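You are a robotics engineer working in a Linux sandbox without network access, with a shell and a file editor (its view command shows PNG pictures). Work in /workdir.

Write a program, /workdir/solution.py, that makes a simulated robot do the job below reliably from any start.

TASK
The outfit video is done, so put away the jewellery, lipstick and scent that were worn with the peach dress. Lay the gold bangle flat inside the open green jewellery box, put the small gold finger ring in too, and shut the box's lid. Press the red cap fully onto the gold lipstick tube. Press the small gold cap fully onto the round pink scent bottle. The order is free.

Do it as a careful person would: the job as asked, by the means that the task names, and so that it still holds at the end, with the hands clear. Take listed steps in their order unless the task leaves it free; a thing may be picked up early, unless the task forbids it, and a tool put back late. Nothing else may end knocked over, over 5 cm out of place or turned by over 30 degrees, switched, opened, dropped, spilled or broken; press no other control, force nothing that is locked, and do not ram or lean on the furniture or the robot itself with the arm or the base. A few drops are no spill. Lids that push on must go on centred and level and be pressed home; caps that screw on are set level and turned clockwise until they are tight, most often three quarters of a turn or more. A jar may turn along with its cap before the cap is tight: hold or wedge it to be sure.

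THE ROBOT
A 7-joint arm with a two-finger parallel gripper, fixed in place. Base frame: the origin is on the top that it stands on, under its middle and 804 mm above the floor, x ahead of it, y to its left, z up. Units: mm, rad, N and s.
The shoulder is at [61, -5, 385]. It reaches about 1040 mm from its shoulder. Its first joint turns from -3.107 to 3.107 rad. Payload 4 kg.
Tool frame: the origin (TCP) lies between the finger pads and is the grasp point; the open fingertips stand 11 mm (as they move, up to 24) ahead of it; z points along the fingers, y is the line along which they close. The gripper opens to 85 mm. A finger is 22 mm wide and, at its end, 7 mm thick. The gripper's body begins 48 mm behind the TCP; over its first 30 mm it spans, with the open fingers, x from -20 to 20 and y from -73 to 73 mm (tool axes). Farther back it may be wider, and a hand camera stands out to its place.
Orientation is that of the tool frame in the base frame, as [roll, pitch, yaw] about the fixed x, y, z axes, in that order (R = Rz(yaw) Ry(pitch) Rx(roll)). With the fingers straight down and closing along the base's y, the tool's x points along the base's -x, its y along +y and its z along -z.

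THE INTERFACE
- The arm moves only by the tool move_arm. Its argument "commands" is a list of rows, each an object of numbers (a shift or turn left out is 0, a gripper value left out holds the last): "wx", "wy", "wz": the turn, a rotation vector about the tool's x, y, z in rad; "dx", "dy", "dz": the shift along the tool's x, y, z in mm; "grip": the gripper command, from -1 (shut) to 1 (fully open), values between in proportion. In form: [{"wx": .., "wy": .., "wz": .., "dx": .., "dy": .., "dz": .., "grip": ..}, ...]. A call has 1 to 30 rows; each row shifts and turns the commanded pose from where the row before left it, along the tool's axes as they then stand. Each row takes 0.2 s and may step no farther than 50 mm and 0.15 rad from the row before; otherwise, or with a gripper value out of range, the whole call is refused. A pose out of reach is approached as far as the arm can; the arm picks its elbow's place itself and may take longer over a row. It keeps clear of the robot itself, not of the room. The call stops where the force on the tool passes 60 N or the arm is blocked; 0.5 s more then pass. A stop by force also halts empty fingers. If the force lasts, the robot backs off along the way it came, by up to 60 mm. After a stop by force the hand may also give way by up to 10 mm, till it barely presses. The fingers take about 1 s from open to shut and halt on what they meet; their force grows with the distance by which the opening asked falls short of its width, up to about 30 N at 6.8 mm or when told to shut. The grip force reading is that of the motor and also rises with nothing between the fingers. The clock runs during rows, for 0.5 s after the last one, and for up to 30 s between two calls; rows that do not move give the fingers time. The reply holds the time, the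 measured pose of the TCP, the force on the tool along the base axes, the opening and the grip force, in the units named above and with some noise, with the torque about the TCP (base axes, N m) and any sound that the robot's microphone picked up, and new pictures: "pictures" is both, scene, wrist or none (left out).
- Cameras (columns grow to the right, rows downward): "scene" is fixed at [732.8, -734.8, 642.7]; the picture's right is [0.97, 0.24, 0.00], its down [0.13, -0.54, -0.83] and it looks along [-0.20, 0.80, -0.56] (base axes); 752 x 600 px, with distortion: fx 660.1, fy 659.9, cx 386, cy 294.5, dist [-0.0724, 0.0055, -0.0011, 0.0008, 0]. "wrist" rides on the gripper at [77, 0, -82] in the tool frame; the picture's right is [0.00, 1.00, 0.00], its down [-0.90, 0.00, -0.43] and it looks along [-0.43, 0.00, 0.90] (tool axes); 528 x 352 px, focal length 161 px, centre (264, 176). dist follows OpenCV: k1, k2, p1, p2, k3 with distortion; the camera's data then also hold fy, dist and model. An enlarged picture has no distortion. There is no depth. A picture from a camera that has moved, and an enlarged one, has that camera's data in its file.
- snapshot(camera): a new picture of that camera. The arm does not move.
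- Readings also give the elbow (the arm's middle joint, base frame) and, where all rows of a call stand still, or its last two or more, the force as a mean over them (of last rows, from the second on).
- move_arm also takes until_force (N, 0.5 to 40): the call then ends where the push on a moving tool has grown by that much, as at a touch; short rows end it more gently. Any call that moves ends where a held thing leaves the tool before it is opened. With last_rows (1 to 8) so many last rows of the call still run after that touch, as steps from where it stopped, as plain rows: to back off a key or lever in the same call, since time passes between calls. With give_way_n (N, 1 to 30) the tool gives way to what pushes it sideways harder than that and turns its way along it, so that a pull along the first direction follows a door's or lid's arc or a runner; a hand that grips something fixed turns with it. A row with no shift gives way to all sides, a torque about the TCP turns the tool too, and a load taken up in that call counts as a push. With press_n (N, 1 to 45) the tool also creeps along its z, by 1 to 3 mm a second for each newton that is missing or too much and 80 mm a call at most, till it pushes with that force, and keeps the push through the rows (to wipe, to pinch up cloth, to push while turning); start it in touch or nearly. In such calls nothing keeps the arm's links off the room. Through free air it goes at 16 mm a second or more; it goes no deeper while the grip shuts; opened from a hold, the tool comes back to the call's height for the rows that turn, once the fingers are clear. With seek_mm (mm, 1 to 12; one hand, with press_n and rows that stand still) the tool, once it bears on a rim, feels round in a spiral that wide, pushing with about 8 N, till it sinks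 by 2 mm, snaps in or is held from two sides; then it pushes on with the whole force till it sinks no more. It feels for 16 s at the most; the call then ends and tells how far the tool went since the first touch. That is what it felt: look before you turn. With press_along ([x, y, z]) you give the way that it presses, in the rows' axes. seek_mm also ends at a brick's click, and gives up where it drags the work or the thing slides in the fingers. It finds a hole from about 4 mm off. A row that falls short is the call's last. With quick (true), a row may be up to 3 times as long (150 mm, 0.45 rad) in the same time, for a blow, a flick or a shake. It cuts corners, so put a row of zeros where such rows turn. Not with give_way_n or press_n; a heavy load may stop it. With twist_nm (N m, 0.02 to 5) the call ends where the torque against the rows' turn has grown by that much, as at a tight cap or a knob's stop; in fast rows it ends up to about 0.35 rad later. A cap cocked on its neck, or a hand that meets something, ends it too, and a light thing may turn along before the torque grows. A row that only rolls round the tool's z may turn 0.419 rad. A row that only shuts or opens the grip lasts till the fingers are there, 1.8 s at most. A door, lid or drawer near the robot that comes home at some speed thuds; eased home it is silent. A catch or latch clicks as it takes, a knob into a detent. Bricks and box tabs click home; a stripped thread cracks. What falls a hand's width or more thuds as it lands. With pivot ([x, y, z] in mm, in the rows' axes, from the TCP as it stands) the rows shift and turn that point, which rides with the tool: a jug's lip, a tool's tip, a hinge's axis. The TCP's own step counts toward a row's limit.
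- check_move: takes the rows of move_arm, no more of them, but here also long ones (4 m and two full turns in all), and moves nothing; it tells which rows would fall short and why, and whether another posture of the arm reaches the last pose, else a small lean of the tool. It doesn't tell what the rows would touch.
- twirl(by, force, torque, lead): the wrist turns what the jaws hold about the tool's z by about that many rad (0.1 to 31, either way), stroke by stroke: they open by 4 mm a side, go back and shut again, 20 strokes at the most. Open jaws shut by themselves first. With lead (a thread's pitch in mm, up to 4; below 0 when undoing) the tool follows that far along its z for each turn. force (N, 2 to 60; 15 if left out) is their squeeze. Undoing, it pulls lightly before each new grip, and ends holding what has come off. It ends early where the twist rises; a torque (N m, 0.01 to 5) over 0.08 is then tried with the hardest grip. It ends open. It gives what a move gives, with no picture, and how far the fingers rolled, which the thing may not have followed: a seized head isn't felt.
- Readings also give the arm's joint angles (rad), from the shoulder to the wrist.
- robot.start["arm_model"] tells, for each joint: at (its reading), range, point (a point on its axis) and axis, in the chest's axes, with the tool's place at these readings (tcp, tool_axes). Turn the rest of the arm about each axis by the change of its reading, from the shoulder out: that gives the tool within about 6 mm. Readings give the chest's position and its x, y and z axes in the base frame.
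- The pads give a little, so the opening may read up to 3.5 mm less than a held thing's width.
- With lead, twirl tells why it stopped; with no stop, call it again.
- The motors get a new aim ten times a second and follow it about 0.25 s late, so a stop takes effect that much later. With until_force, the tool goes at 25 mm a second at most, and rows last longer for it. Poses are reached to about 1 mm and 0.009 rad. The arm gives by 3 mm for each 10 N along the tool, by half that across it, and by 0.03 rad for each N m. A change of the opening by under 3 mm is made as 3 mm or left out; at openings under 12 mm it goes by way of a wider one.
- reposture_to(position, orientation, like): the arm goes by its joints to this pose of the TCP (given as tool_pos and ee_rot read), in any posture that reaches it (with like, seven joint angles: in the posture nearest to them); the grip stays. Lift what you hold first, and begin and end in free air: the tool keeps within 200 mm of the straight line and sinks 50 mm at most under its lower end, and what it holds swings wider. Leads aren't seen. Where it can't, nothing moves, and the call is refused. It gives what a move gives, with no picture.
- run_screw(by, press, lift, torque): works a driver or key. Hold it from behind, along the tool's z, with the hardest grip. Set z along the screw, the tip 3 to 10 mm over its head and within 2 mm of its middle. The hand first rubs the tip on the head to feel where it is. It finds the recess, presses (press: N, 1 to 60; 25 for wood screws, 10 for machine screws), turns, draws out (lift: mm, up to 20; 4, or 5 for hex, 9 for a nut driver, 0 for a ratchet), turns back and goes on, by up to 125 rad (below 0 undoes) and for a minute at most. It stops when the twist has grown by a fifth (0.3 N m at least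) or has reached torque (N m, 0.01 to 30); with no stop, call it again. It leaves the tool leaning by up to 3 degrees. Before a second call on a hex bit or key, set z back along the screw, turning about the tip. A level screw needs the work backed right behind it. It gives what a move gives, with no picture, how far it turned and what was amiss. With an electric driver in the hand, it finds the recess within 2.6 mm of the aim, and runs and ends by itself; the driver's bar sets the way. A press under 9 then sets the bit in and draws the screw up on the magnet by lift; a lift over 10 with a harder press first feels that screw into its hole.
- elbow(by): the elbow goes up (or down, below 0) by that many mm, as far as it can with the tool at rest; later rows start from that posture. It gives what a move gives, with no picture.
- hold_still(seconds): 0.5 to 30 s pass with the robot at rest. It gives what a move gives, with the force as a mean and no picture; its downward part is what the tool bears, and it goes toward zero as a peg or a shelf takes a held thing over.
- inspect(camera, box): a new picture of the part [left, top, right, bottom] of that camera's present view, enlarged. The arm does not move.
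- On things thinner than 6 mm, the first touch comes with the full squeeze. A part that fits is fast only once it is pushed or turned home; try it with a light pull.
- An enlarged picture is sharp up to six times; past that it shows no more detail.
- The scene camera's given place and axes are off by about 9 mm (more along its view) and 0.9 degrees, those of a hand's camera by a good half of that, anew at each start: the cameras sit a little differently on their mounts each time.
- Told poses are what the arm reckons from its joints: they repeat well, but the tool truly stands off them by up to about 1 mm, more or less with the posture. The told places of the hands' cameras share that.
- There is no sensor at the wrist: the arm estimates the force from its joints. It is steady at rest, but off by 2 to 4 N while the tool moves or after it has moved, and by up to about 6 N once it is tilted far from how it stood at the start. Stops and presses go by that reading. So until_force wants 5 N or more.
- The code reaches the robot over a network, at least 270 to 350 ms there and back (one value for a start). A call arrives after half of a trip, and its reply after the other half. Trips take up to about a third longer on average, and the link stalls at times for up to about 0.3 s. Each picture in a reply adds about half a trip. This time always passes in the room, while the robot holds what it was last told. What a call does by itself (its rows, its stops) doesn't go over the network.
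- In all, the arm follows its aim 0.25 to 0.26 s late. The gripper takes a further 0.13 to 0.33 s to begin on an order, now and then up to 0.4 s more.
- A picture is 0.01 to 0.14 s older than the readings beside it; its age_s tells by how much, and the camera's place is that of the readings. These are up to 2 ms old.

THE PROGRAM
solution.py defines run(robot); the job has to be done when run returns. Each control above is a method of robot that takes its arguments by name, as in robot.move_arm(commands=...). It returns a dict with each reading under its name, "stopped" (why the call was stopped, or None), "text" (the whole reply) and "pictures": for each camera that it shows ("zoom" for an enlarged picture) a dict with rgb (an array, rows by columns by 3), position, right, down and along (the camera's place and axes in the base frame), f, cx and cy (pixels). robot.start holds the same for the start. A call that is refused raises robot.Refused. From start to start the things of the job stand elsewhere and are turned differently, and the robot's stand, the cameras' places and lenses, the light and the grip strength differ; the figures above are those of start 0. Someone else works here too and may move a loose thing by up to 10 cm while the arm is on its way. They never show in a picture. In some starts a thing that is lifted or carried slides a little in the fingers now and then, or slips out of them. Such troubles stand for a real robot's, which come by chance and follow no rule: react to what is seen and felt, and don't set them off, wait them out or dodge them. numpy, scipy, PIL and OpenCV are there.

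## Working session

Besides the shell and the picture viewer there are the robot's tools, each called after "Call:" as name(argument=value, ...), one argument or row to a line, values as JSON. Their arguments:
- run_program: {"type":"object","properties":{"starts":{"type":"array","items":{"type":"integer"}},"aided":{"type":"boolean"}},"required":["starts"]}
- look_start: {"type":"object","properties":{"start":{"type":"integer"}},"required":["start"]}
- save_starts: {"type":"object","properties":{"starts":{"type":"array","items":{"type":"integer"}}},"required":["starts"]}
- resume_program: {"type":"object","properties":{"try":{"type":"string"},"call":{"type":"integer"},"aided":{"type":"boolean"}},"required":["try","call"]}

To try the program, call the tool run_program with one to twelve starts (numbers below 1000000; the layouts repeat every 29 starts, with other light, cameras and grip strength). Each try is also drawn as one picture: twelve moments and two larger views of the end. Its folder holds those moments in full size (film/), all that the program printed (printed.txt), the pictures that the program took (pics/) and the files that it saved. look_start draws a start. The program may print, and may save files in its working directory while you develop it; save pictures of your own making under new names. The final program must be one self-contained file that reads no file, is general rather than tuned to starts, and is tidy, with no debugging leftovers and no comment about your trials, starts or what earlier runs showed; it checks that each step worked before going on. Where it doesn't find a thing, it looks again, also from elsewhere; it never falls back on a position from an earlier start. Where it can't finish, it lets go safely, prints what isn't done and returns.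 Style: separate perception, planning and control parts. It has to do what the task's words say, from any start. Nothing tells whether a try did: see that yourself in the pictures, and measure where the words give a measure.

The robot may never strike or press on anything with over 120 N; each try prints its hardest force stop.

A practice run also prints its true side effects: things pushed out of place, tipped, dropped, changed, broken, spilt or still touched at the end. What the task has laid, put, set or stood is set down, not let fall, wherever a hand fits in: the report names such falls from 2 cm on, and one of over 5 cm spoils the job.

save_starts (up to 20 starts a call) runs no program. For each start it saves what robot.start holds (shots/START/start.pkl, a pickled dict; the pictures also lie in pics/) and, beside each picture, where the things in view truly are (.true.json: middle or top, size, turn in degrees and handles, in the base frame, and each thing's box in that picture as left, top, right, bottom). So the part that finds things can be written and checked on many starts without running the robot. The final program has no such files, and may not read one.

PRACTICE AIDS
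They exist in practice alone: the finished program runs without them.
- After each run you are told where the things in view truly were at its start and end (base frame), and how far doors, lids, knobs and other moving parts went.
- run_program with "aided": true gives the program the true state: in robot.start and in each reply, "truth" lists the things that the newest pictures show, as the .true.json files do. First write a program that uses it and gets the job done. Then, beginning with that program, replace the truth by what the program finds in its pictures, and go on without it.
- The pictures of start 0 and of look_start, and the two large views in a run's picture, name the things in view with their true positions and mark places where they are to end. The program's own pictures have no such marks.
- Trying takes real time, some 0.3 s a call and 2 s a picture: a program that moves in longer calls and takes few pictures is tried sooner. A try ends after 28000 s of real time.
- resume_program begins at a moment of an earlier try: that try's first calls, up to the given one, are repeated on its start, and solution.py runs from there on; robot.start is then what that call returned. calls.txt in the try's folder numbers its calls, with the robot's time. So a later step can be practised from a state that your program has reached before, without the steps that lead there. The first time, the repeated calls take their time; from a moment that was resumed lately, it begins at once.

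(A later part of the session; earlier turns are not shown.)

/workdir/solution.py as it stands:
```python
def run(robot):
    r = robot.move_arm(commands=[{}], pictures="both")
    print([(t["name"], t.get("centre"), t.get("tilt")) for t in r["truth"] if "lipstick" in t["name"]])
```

View /workdir/dev/t.jpg

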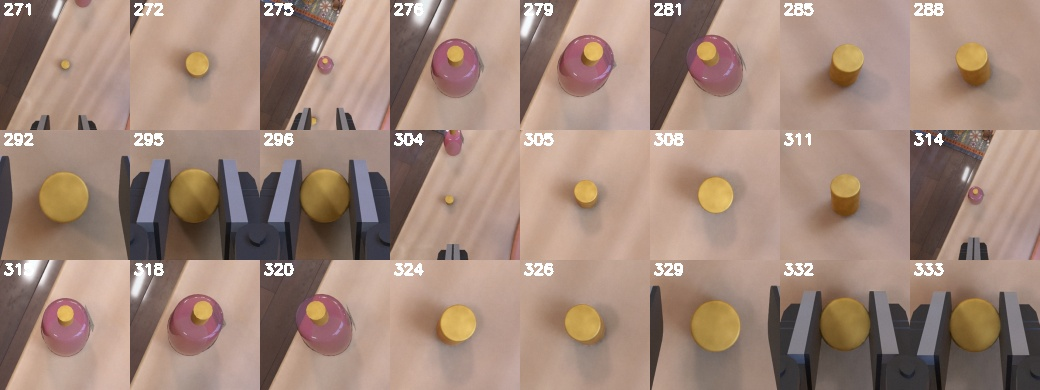

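Call:
resume_program(
  try="054_start404",
  call=235,
  aided=true,
)

```text
start 404: the program ran to its end; ended at 368 s after 1 calls; force stops 0; side effects: none; picture: runs/056_start404/film.png
truly, at the start (base frame, mm): bangle middle [788.0, -87.0, -1.0], turned -142.0 degrees; jewellery box top [525.0, 33.0, 2.0], turned 152.0 degrees; ring middle [675.0, 4.0, -2.0], turned -170.0 degrees; jewellery box middle [525.0, 33.0, 21.0], turned 152.0 degrees; jewellery box lid middle [463.0, 65.0, 105.0], turned to 100.0 degrees (shut 0.0, open 100.0); red lipstick middle [474.0, 188.0, 28.0], turned 77.0 degrees; rose scent bottle middle [846.0, -317.0, 31.0], turned 5.0 degrees; red lipstick cap middle [382.0, 212.0, 16.0], turned 135.0 degrees; polish dauber middle [424.0, -99.0, 33.0], turned 135.0 degrees; polish lid middle [481.0, -170.0, 11.0], turned 135.0 degrees; polish tin middle [481.0, -170.0, 4.0], turned 135.0 degrees; shoe brush middle [371.0, -194.0, 16.0], turned 140.0 degrees; third bench drawer middle [551.0, -67.0, -131.0], slid to -0.0 (shut 0.0, open 340.0)
truly, at the end (base frame, mm): jewellery box middle [523.0, 33.0, 21.0], turned 152.0 degrees; jewellery box lid middle [526.0, 31.0, 52.0], turned to -0.0 degrees (shut 0.0, open 100.0); red lipstick middle [474.0, 188.0, 28.0], turned 77.0 degrees; rose scent bottle middle [846.0, -317.0, 31.0], turned 5.0 degrees; red lipstick cap middle [474.0, 188.0, 45.0], turned 120.0 degrees; polish dauber middle [424.0, -99.0, 33.0], turned 135.0 degrees; polish lid middle [481.0, -170.0, 11.0], turned 135.0 degrees; polish tin middle [481.0, -170.0, 4.0], turned 135.0 degrees; third bench drawer middle [551.0, -67.0, -131.0], slid to -0.0 (shut 0.0, open 340.0); shoe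 brush middle [371.0, -194.0, 16.0], turned 140.0 degrees
truly, parts that move: jewellery box lid turns from 0 (shut) to 100 (open) degrees: 100 at the start, -0 to 100 on the way, -0 at the end; third bench drawer slides from 0 (shut) to 340 (open) mm: -0 at the start, -0 to -0 on the way, -0 at the end; second bench drawer slides from 0 (shut) to 340 (open) mm: 0 at the start, 0 to 0 on the way, 0 at the end
[('red lipstick', [474.0, 188.0, 28.0], 0), ('red lipstick cap', [474.0, 188.0, 45.0], 0)]
```

Call:
resume_program(
  try="054_start405",
  call=243,
  aided=true,
)

```text
start 405: the program ran to its end; ended at 398 s after 1 calls; force stops 0; side effects: none; picture: runs/057_start405/film.png
truly, at the start (base frame, mm): bangle middle [672.0, -175.0, -1.0], turned -77.0 degrees; jewellery box top [383.0, 66.0, 2.0], turned 6.0 degrees; ring middle [665.0, -57.0, -2.0], turned -58.0 degrees; jewellery box middle [383.0, 66.0, 21.0], turned 6.0 degrees; jewellery box lid middle [452.0, 73.0, 105.0], turned to 100.0 degrees (shut 0.0, open 100.0); red lipstick middle [339.0, 279.0, 28.0], turned 150.0 degrees; rose scent bottle middle [757.0, -330.0, 31.0], turned 166.0 degrees; red lipstick cap middle [311.0, 212.0, 16.0], turned 135.0 degrees
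truly, at the end (base frame, mm): jewellery box middle [385.0, 65.0, 21.0], turned 6.0 degrees; jewellery box lid middle [381.0, 65.0, 52.0], turned to -0.0 degrees (shut 0.0, open 100.0); red lipstick middle [339.0, 279.0, 28.0], turned 150.0 degrees; rose scent bottle middle [757.0, -330.0, 31.0], turned 166.0 degrees; red lipstick cap middle [339.0, 279.0, 45.0], turned 135.0 degrees; polish dauber middle [354.0, -99.0, 33.0], turned 135.0 degrees; fourth bench drawer middle [124.0, 290.0, -131.0], slid to 0.0 (shut 0.0, open 340.0); polish lid middle [410.0, -170.0, 11.0], turned 135.0 degrees; polish tin middle [410.0, -170.0, 4.0], turned 135.0 degrees; third bench drawer middle [481.0, -67.0, -131.0], slid to -0.0 (shut 0.0, open 340.0)
truly, parts that move: jewellery box lid turns from 0 (shut) to 100 (open) degrees: 100 at the start, -0 to 100 on the way, -0 at the end; second bench drawer slides from 0 (shut) to 340 (open) mm: 0 at the start, 0 to 0 on the way, 0 at the end; third bench drawer slides from 0 (shut) to 340 (open) mm: -0 at the start, -0 to -0 on the way, -0 at the end; fourth bench drawer slides from 0 (shut) to 340 (open) mm: 0 at the start, 0 to 0 on the way, 0 at the end
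[('red lipstick', [339.0, 279.0, 28.0], 0), ('red lipstick cap', [339.0, 279.0, 45.0], 0)]
```

Call:
resume_program(
  try="054_start406",
  call=248,
  aided=true,
)

```text
start 406: the program ran to its end; ended at 377 s after 1 calls; force stops 0; side effects: none; picture: runs/058_start406/film.png
truly, at the start (base frame, mm): bangle middle [687.0, -231.0, -1.0], turned -5.0 degrees; jewellery box top [503.0, 96.0, 2.0], turned 60.0 degrees; ring middle [634.0, -17.0, -2.0], turned 100.0 degrees; jewellery box middle [503.0, 96.0, 21.0], turned 60.0 degrees; jewellery box lid middle [539.0, 156.0, 105.0], turned to 100.0 degrees (shut 0.0, open 100.0); red lipstick middle [321.0, 288.0, 28.0], turned -140.0 degrees; rose scent bottle middle [798.0, -158.0, 31.0], turned 97.0 degrees; polish dauber middle [354.0, -99.0, 33.0], turned 135.0 degrees; red lipstick cap middle [311.0, 212.0, 16.0], turned 135.0 degrees; polish lid middle [410.0, -170.0, 11.0], turned 135.0 degrees; polish tin middle [410.0, -170.0, 4.0], turned 135.0 degrees; shoe brush middle [301.0, -194.0, 16.0], turned 140.0 degrees
truly, at the end (base frame, mm): jewellery box middle [505.0, 99.0, 21.0], turned 60.0 degrees; jewellery box lid middle [503.0, 95.0, 52.0], turned to -0.0 degrees (shut 0.0, open 100.0); red lipstick middle [321.0, 289.0, 28.0], turned -139.0 degrees; rose scent bottle middle [798.0, -158.0, 31.0], turned 97.0 degrees; red lipstick cap middle [321.0, 289.0, 45.0], turned 135.0 degrees; polish dauber middle [354.0, -99.0, 33.0], turned 135.0 degrees; polish lid middle [410.0, -170.0, 11.0], turned 135.0 degrees; polish tin middle [410.0, -170.0, 4.0], turned 135.0 degrees
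truly, parts that move: jewellery box lid turns from 0 (shut) to 100 (open) degrees: 100 at the start, 0 to 100 on the way, -0 at the end
[('red lipstick', [321.0, 289.0, 28.0], 0), ('red lipstick cap', [321.0, 289.0, 45.0], 0)]
```

Call:
resume_program(
  try="054_start407",
  call=244,
  aided=true,
)

```text
start 407: the program ran to its end; ended at 360 s after 1 calls; force stops 0; side effects: none; picture: runs/059_start407/film.png
truly, at the start (base frame, mm): bangle middle [536.0, 410.0, -1.0], turned -122.0 degrees; jewellery box top [333.0, 341.0, 2.0], turned -122.0 degrees; ring middle [484.0, 188.0, -2.0], turned 117.0 degrees; jewellery box middle [333.0, 341.0, 21.0], turned -122.0 degrees; jewellery box lid middle [296.0, 282.0, 105.0], turned to 100.0 degrees (shut 0.0, open 100.0); red lipstick middle [291.0, 190.0, 28.0], turned 135.0 degrees; rose scent bottle middle [830.0, 419.0, 31.0], turned -75.0 degrees; polish dauber middle [270.0, 130.0, 33.0], turned 180.0 degrees; polish lid middle [360.0, 120.0, 11.0], turned 180.0 degrees; polish tin middle [360.0, 120.0, 4.0], turned 180.0 degrees; shoe brush middle [300.0, 25.0, 16.0], turned -175.0 degrees; red lipstick cap middle [20.0, 320.0, 16.0], turned 180.0 degrees
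truly, at the end (base frame, mm): jewellery box middle [332.0, 340.0, 21.0], turned -122.0 degrees; jewellery box lid middle [334.0, 344.0, 52.0], turned to -0.0 degrees (shut 0.0, open 100.0); red lipstick middle [291.0, 190.0, 28.0], turned 135.0 degrees; rose scent bottle middle [830.0, 419.0, 31.0], turned -75.0 degrees; red lipstick cap middle [291.0, 190.0, 45.0], turned 150.0 degrees; polish dauber middle [270.0, 130.0, 33.0], turned 180.0 degrees; polish lid middle [360.0, 120.0, 11.0], turned 180.0 degrees; polish tin middle [360.0, 120.0, 4.0], turned 180.0 degrees; shoe brush middle [300.0, 25.0, 16.0], turned -175.0 degrees; boot lace end middle [279.0, -189.0, 177.0]; boot lace end middle [389.0, -194.0, 177.0]; laced boot middle [353.0, -181.0, 114.0], turned -90.0 degrees; laced boot middle [237.0, -176.0, 114.0], turned -90.0 degrees
truly, parts that move: jewellery box lid turns from 0 (shut) to 100 (open) degrees: 100 at the start, -0 to 100 on the way, -0 at the end
[('red lipstick', [291.0, 190.0, 28.0], 0), ('red lipstick cap', [291.0, 190.0, 45.0], 0)]
```

Call:
resume_program(
  try="054_start408",
  call=247,
  aided=true,
)

```text
start 408: the program ran to its end; ended at 391 s after 1 calls; force stops 0; side effects: none; picture: runs/060_start408/film.png
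truly, at the start (base frame, mm): bangle middle [572.0, 360.0, -1.0], turned 118.0 degrees; jewellery box top [336.0, 370.0, 2.0], turned 123.0 degrees; ring middle [515.0, 241.0, -2.0], turned 119.0 degrees; jewellery box middle [336.0, 370.0, 21.0], turned 123.0 degrees; jewellery box lid middle [298.0, 428.0, 105.0], turned to 100.0 degrees (shut 0.0, open 100.0); red lipstick middle [158.0, 281.0, 28.0], turned -177.0 degrees; rose scent bottle middle [727.0, 418.0, 31.0], turned -114.0 degrees; polish lid middle [460.0, 120.0, 11.0], turned 180.0 degrees; polish dauber middle [370.0, 130.0, 33.0], turned 180.0 degrees; polish tin middle [460.0, 120.0, 4.0], turned 180.0 degrees; shoe brush middle [400.0, 25.0, 16.0], turned -175.0 degrees; third bench drawer middle [438.0, 242.0, -131.0], slid to -0.0 (shut 0.0, open 340.0); red lipstick cap middle [120.0, 320.0, 16.0], turned 180.0 degrees; rose scent cap middle [810.0, 380.0, 7.0], turned 180.0 degrees
truly, at the end (base frame, mm): jewellery box middle [335.0, 370.0, 21.0], turned 124.0 degrees; jewellery box lid middle [338.0, 367.0, 52.0], turned to -0.0 degrees (shut 0.0, open 100.0); red lipstick middle [159.0, 280.0, 28.0], turned -177.0 degrees; rose scent bottle middle [727.0, 418.0, 31.0], turned -114.0 degrees; red lipstick cap middle [159.0, 280.0, 45.0], turned 164.0 degrees; polish dauber middle [370.0, 130.0, 33.0], turned 180.0 degrees; polish lid middle [460.0, 120.0, 11.0], turned 180.0 degrees; polish tin middle [460.0, 120.0, 4.0], turned 180.0 degrees; shoe brush middle [400.0, 25.0, 16.0], turned -175.0 degrees; fourth bench drawer middle [-67.0, 242.0, -131.0], slid to 0.0 (shut 0.0, open 340.0); third bench drawer middle [438.0, 242.0, -131.0], slid to -0.0 (shut 0.0, open 340.0)
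truly, parts that move: jewellery box lid turns from 0 (shut) to 100 (open) degrees: 100 at the start, -0 to 100 on the way, -0 at the end; third bench drawer slides from 0 (shut) to 340 (open) mm: -0 at the start, -0 to -0 on the way, -0 at the end; fourth bench drawer slides from 0 (shut) to 340 (open) mm: 0 at the start, 0 to 0 on the way, 0 at the end
[('red lipstick', [159.0, 280.0, 28.0], 0), ('red lipstick cap', [159.0, 280.0, 45.0], 0)]
```

Call:
resume_program(
  try="054_start409",
  call=243,
  aided=true,
)

```text
start 409: the program ran to its end; ended at 390 s after 1 calls; force stops 0; side effects: none; picture: runs/061_start409/film.png
truly, at the start (base frame, mm): bangle middle [600.0, -210.0, -1.0], turned 110.0 degrees; jewellery box top [394.0, 52.0, 2.0], turned 105.0 degrees; ring middle [529.0, 23.0, -2.0], turned -54.0 degrees; jewellery box middle [394.0, 52.0, 21.0], turned 105.0 degrees; jewellery box lid middle [376.0, 119.0, 105.0], turned to 100.0 degrees (shut 0.0, open 100.0); red lipstick middle [293.0, 221.0, 28.0], turned 133.0 degrees; rose scent bottle middle [914.0, -327.0, 31.0], turned -179.0 degrees; boot lace end middle [138.0, -412.0, 177.0]; boot lace end middle [83.0, -357.0, 177.0]; laced boot middle [121.0, -377.0, 114.0], turned -135.0 degrees; boot lace end middle [64.0, -331.0, 177.0]; polish lid middle [339.0, -170.0, 11.0], turned 135.0 degrees; polish tin middle [339.0, -170.0, 4.0], turned 135.0 degrees; shoe brush middle [230.0, -194.0, 16.0], turned 140.0 degrees; polish dauber middle [283.0, -99.0, 33.0], turned 135.0 degrees; laced boot middle [43.0, -292.0, 114.0], turned -135.0 degrees
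truly, at the end (base frame, mm): jewellery box middle [392.0, 54.0, 21.0], turned 105.0 degrees; jewellery box lid middle [393.0, 50.0, 52.0], turned to -0.0 degrees (shut 0.0, open 100.0); red lipstick middle [294.0, 221.0, 28.0], turned 133.0 degrees; rose scent bottle middle [914.0, -327.0, 31.0], turned -179.0 degrees; red lipstick cap middle [294.0, 221.0, 45.0], turned 135.0 degrees; polish dauber middle [283.0, -99.0, 33.0], turned 135.0 degrees; polish lid middle [339.0, -170.0, 11.0], turned 135.0 degrees; polish tin middle [339.0, -170.0, 4.0], turned 135.0 degrees; third bench drawer middle [410.0, -67.0, -131.0], slid to -0.0 (shut 0.0, open 340.0); shoe brush middle [230.0, -194.0, 16.0], turned 140.0 degrees
truly, parts that move: jewellery box lid turns from 0 (shut) to 100 (open) degrees: 100 at the start, -0 to 100 on the way, -0 at the end; second bench drawer slides from 0 (shut) to 340 (open) mm: 0 at the start, 0 to 0 on the way, 0 at the end; third bench drawer slides from 0 (shut) to 340 (open) mm: -0 at the start, -0 to -0 on the way, -0 at the end
[('red lipstick', [294.0, 221.0, 28.0], 0), ('red lipstick cap', [294.0, 221.0, 45.0], 0)]
```

Call:
resume_program(
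  try="054_start410",
  call=235,
  aided=true,
)

```text
start 410: the program ran to its end; ended at 364 s after 1 calls; force stops 0; side effects: none; picture: runs/062_start410/film.png
truly, at the start (base frame, mm): bangle middle [805.0, -76.0, -1.0], turned 124.0 degrees; jewellery box top [645.0, -100.0, 2.0], turned -138.0 degrees; ring middle [705.0, -19.0, -2.0], turned 168.0 degrees; jewellery box middle [645.0, -100.0, 21.0], turned -138.0 degrees; jewellery box lid middle [593.0, -147.0, 105.0], turned to 100.0 degrees (shut 0.0, open 100.0); red lipstick middle [297.0, 250.0, 28.0], turned 95.0 degrees; rose scent bottle middle [873.0, -308.0, 31.0], turned 80.0 degrees; polish dauber middle [389.0, -64.0, 33.0], turned 135.0 degrees; polish lid middle [445.0, -134.0, 11.0], turned 135.0 degrees; polish tin middle [445.0, -134.0, 4.0], turned 135.0 degrees; shoe brush middle [336.0, -159.0, 16.0], turned 140.0 degrees
truly, at the end (base frame, mm): jewellery box middle [644.0, -103.0, 21.0], turned -138.0 degrees; jewellery box lid middle [647.0, -100.0, 52.0], turned to -0.0 degrees (shut 0.0, open 100.0); red lipstick middle [297.0, 251.0, 28.0], turned 95.0 degrees; rose scent bottle middle [873.0, -308.0, 31.0], turned 80.0 degrees; red lipstick cap middle [297.0, 251.0, 45.0], turned 150.0 degrees; polish dauber middle [389.0, -64.0, 33.0], turned 135.0 degrees; fourth bench drawer middle [159.0, 325.0, -131.0], slid to 0.0 (shut 0.0, open 340.0); shoe brush middle [336.0, -159.0, 16.0], turned 140.0 degrees; polish lid middle [445.0, -134.0, 11.0], turned 135.0 degrees; polish tin middle [445.0, -134.0, 4.0], turned 135.0 degrees; third bench drawer middle [516.0, -32.0, -131.0], slid to -0.0 (shut 0.0, open 340.0)
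truly, parts that move: jewellery box lid turns from 0 (shut) to 100 (open) degrees: 100 at the start, -0 to 100 on the way, -0 at the end; second bench drawer slides from 0 (shut) to 340 (open) mm: 0 at the start, 0 to 0 on the way, 0 at the end; third bench drawer slides from 0 (shut) to 340 (open) mm: -0 at the start, -0 to -0 on the way, -0 at the end; fourth bench drawer slides from 0 (shut) to 340 (open) mm: 0 at the start, 0 to 0 on the way, 0 at the end
[('red lipstick', [297.0, 251.0, 28.0], 0), ('red lipstick cap', [297.0, 251.0, 45.0], 0)]
```

Call:
resume_program(
  try="054_start411",
  call=241,
  aided=true,
)

```text
start 411: the program ran to its end; ended at 378 s after 1 calls; force stops 0; side effects: none; picture: runs/063_start411/film.png
truly, at the start (base frame, mm): bangle middle [662.0, -235.0, -1.0], turned -37.0 degrees; jewellery box top [617.0, 25.0, 2.0], turned 40.0 degrees; ring middle [680.0, -129.0, -2.0], turned 36.0 degrees; jewellery box middle [617.0, 25.0, 21.0], turned 40.0 degrees; jewellery box lid middle [670.0, 70.0, 105.0], turned to 100.0 degrees (shut 0.0, open 100.0); red lipstick middle [404.0, 260.0, 28.0], turned -77.0 degrees; rose scent bottle middle [776.0, -242.0, 31.0], turned 35.0 degrees; red lipstick cap middle [311.0, 212.0, 16.0], turned 135.0 degrees
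truly, at the end (base frame, mm): jewellery box top [617.0, 28.0, 2.0], turned 40.0 degrees; jewellery box middle [617.0, 28.0, 21.0], turned 40.0 degrees; jewellery box lid middle [614.0, 25.0, 52.0], turned to -0.0 degrees (shut 0.0, open 100.0); red lipstick middle [404.0, 260.0, 28.0], turned -77.0 degrees; rose scent bottle middle [776.0, -242.0, 31.0], turned 35.0 degrees; red lipstick cap middle [404.0, 260.0, 45.0], turned 135.0 degrees; polish dauber middle [354.0, -99.0, 33.0], turned 135.0 degrees; fourth bench drawer middle [124.0, 290.0, -131.0], slid to 0.0 (shut 0.0, open 340.0); polish lid middle [410.0, -170.0, 11.0], turned 135.0 degrees; polish tin middle [410.0, -170.0, 4.0], turned 135.0 degrees; third bench drawer middle [481.0, -67.0, -131.0], slid to -0.0 (shut 0.0, open 340.0); shoe brush middle [301.0, -194.0, 16.0], turned 140.0 degrees
truly, parts that move: jewellery box lid turns from 0 (shut) to 100 (open) degrees: 100 at the start, -0 to 100 on the way, -0 at the end; fourth bench drawer slides from 0 (shut) to 340 (open) mm: 0 at the start, 0 to 0 on the way, 0 at the end; third bench drawer slides from 0 (shut) to 340 (open) mm: -0 at the start, -0 to -0 on the way, -0 at the end
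[('red lipstick', [404.0, 260.0, 28.0], 0), ('red lipstick cap', [404.0, 260.0, 45.0], 0)]
```

Call:
resume_program(
  try="054_start400",
  call=233,
  aided=true,
)

```text
start 400: the program ran to its end; ended at 365 s after 1 calls; force stops 0; side effects: none; picture: runs/064_start400/film.png
truly, at the start (base frame, mm): bangle middle [800.0, -108.0, -1.0], turned 161.0 degrees; jewellery box top [560.0, 62.0, 2.0], turned 147.0 degrees; ring middle [713.0, -23.0, -2.0], turned 84.0 degrees; jewellery box middle [560.0, 62.0, 21.0], turned 147.0 degrees; jewellery box lid middle [502.0, 100.0, 105.0], turned to 100.0 degrees (shut 0.0, open 100.0); red lipstick middle [448.0, 258.0, 28.0], turned 34.0 degrees; rose scent bottle middle [648.0, -187.0, 31.0], turned 137.0 degrees; boot lace end middle [244.0, -377.0, 177.0]; boot lace end middle [189.0, -321.0, 177.0]; boot lace end middle [170.0, -295.0, 177.0]; polish lid middle [445.0, -134.0, 11.0], turned 135.0 degrees; polish tin middle [445.0, -134.0, 4.0], turned 135.0 degrees; shoe brush middle [336.0, -159.0, 16.0], turned 140.0 degrees; polish dauber middle [389.0, -64.0, 33.0], turned 135.0 degrees; laced boot middle [227.0, -342.0, 114.0], turned -135.0 degrees; boot lace end middle [115.0, -240.0, 177.0]
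truly, at the end (base frame, mm): jewellery box middle [559.0, 64.0, 21.0], turned 148.0 degrees; jewellery box lid middle [562.0, 62.0, 52.0], turned to -0.0 degrees (shut 0.0, open 100.0); red lipstick middle [448.0, 259.0, 28.0], turned 34.0 degrees; rose scent bottle middle [648.0, -187.0, 31.0], turned 137.0 degrees; red lipstick cap middle [448.0, 259.0, 45.0], turned 120.0 degrees; polish dauber middle [389.0, -64.0, 33.0], turned 135.0 degrees; polish lid middle [445.0, -134.0, 11.0], turned 135.0 degrees; polish tin middle [445.0, -134.0, 4.0], turned 135.0 degrees; third bench drawer middle [516.0, -32.0, -131.0], slid to -0.0 (shut 0.0, open 340.0); shoe brush middle [336.0, -159.0, 16.0], turned 140.0 degrees
truly, parts that move: jewellery box lid turns from 0 (shut) to 100 (open) degrees: 100 at the start, -0 to 100 on the way, -0 at the end; third bench drawer slides from 0 (shut) to 340 (open) mm: -0 at the start, -0 to -0 on the way, -0 at the end; second bench drawer slides from 0 (shut) to 340 (open) mm: 0 at the start, 0 to 0 on the way, 0 at the end
[('red lipstick', [448.0, 259.0, 28.0], 0), ('red lipstick cap', [448.0, 259.0, 45.0], 0)]
```

Call:
resume_program(
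  try="054_start401",
  call=242,
  aided=true,
)

```text
start 401: the program ran to its end; ended at 416 s after 1 calls; force stops 0; side effects: none; picture: runs/065_start401/film.png
truly, at the start (base frame, mm): bangle middle [778.0, -151.0, -1.0], turned -95.0 degrees; jewellery box top [520.0, 51.0, 2.0], turned 19.0 degrees; ring middle [664.0, -43.0, -2.0], turned 59.0 degrees; jewellery box middle [520.0, 51.0, 21.0], turned 19.0 degrees; jewellery box lid middle [586.0, 73.0, 105.0], turned to 100.0 degrees (shut 0.0, open 100.0); red lipstick middle [460.0, 219.0, 28.0], turned -91.0 degrees; rose scent bottle middle [856.0, -320.0, 31.0], turned 18.0 degrees; red lipstick cap middle [311.0, 212.0, 16.0], turned 135.0 degrees; polish dauber middle [354.0, -99.0, 33.0], turned 135.0 degrees; polish lid middle [410.0, -170.0, 11.0], turned 135.0 degrees; polish tin middle [410.0, -170.0, 4.0], turned 135.0 degrees
truly, at the end (base frame, mm): jewellery box middle [523.0, 50.0, 21.0], turned 18.0 degrees; jewellery box lid middle [520.0, 49.0, 52.0], turned to -0.0 degrees (shut 0.0, open 100.0); red lipstick middle [460.0, 219.0, 28.0], turned -91.0 degrees; rose scent bottle middle [856.0, -320.0, 31.0], turned 18.0 degrees; red lipstick cap middle [460.0, 219.0, 45.0], turned 105.0 degrees; polish dauber middle [354.0, -99.0, 33.0], turned 135.0 degrees; polish lid middle [410.0, -170.0, 11.0], turned 135.0 degrees; third bench drawer middle [481.0, -67.0, -131.0], slid to -0.0 (shut 0.0, open 340.0); polish tin middle [410.0, -170.0, 4.0], turned 135.0 degrees; shoe brush middle [301.0, -194.0, 16.0], turned 140.0 degrees; fourth bench drawer middle [124.0, 290.0, -131.0], slid to 0.0 (shut 0.0, open 340.0)
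truly, parts that move: jewellery box lid turns from 0 (shut) to 100 (open) degrees: 100 at the start, -0 to 100 on the way, -0 at the end; third bench drawer slides from 0 (shut) to 340 (open) mm: -0 at the start, -0 to -0 on the way, -0 at the end; fourth bench drawer slides from 0 (shut) to 340 (open) mm: 0 at the start, 0 to 0 on the way, 0 at the end
[('red lipstick', [460.0, 219.0, 28.0], 0), ('red lipstick cap', [460.0, 219.0, 45.0], 0)]
```

```bash
cd /workdir; cp dev/final_b.py solution.py; md5sum solution.py; wc -l solution.py
```

```text
bca62d93b10622e24a0ec330dec5b2bb  solution.py
2193 solution.py
```

```bash
cd /workdir && md5sum solution.py dev/final_b.py && python3 -c "import ast;ast.parse(open('solution.py').read());print('parses')" && grep -nE "truth|open\(|pickle|imread|imwrite|\.save\(" solution.py | head; grep -n "^def run" solution.py
```

```text
bca62d93b10622e24a0ec330dec5b2bb  solution.py
bca62d93b10622e24a0ec330dec5b2bb  dev/final_b.py
parses
2180:def run(robot):
```

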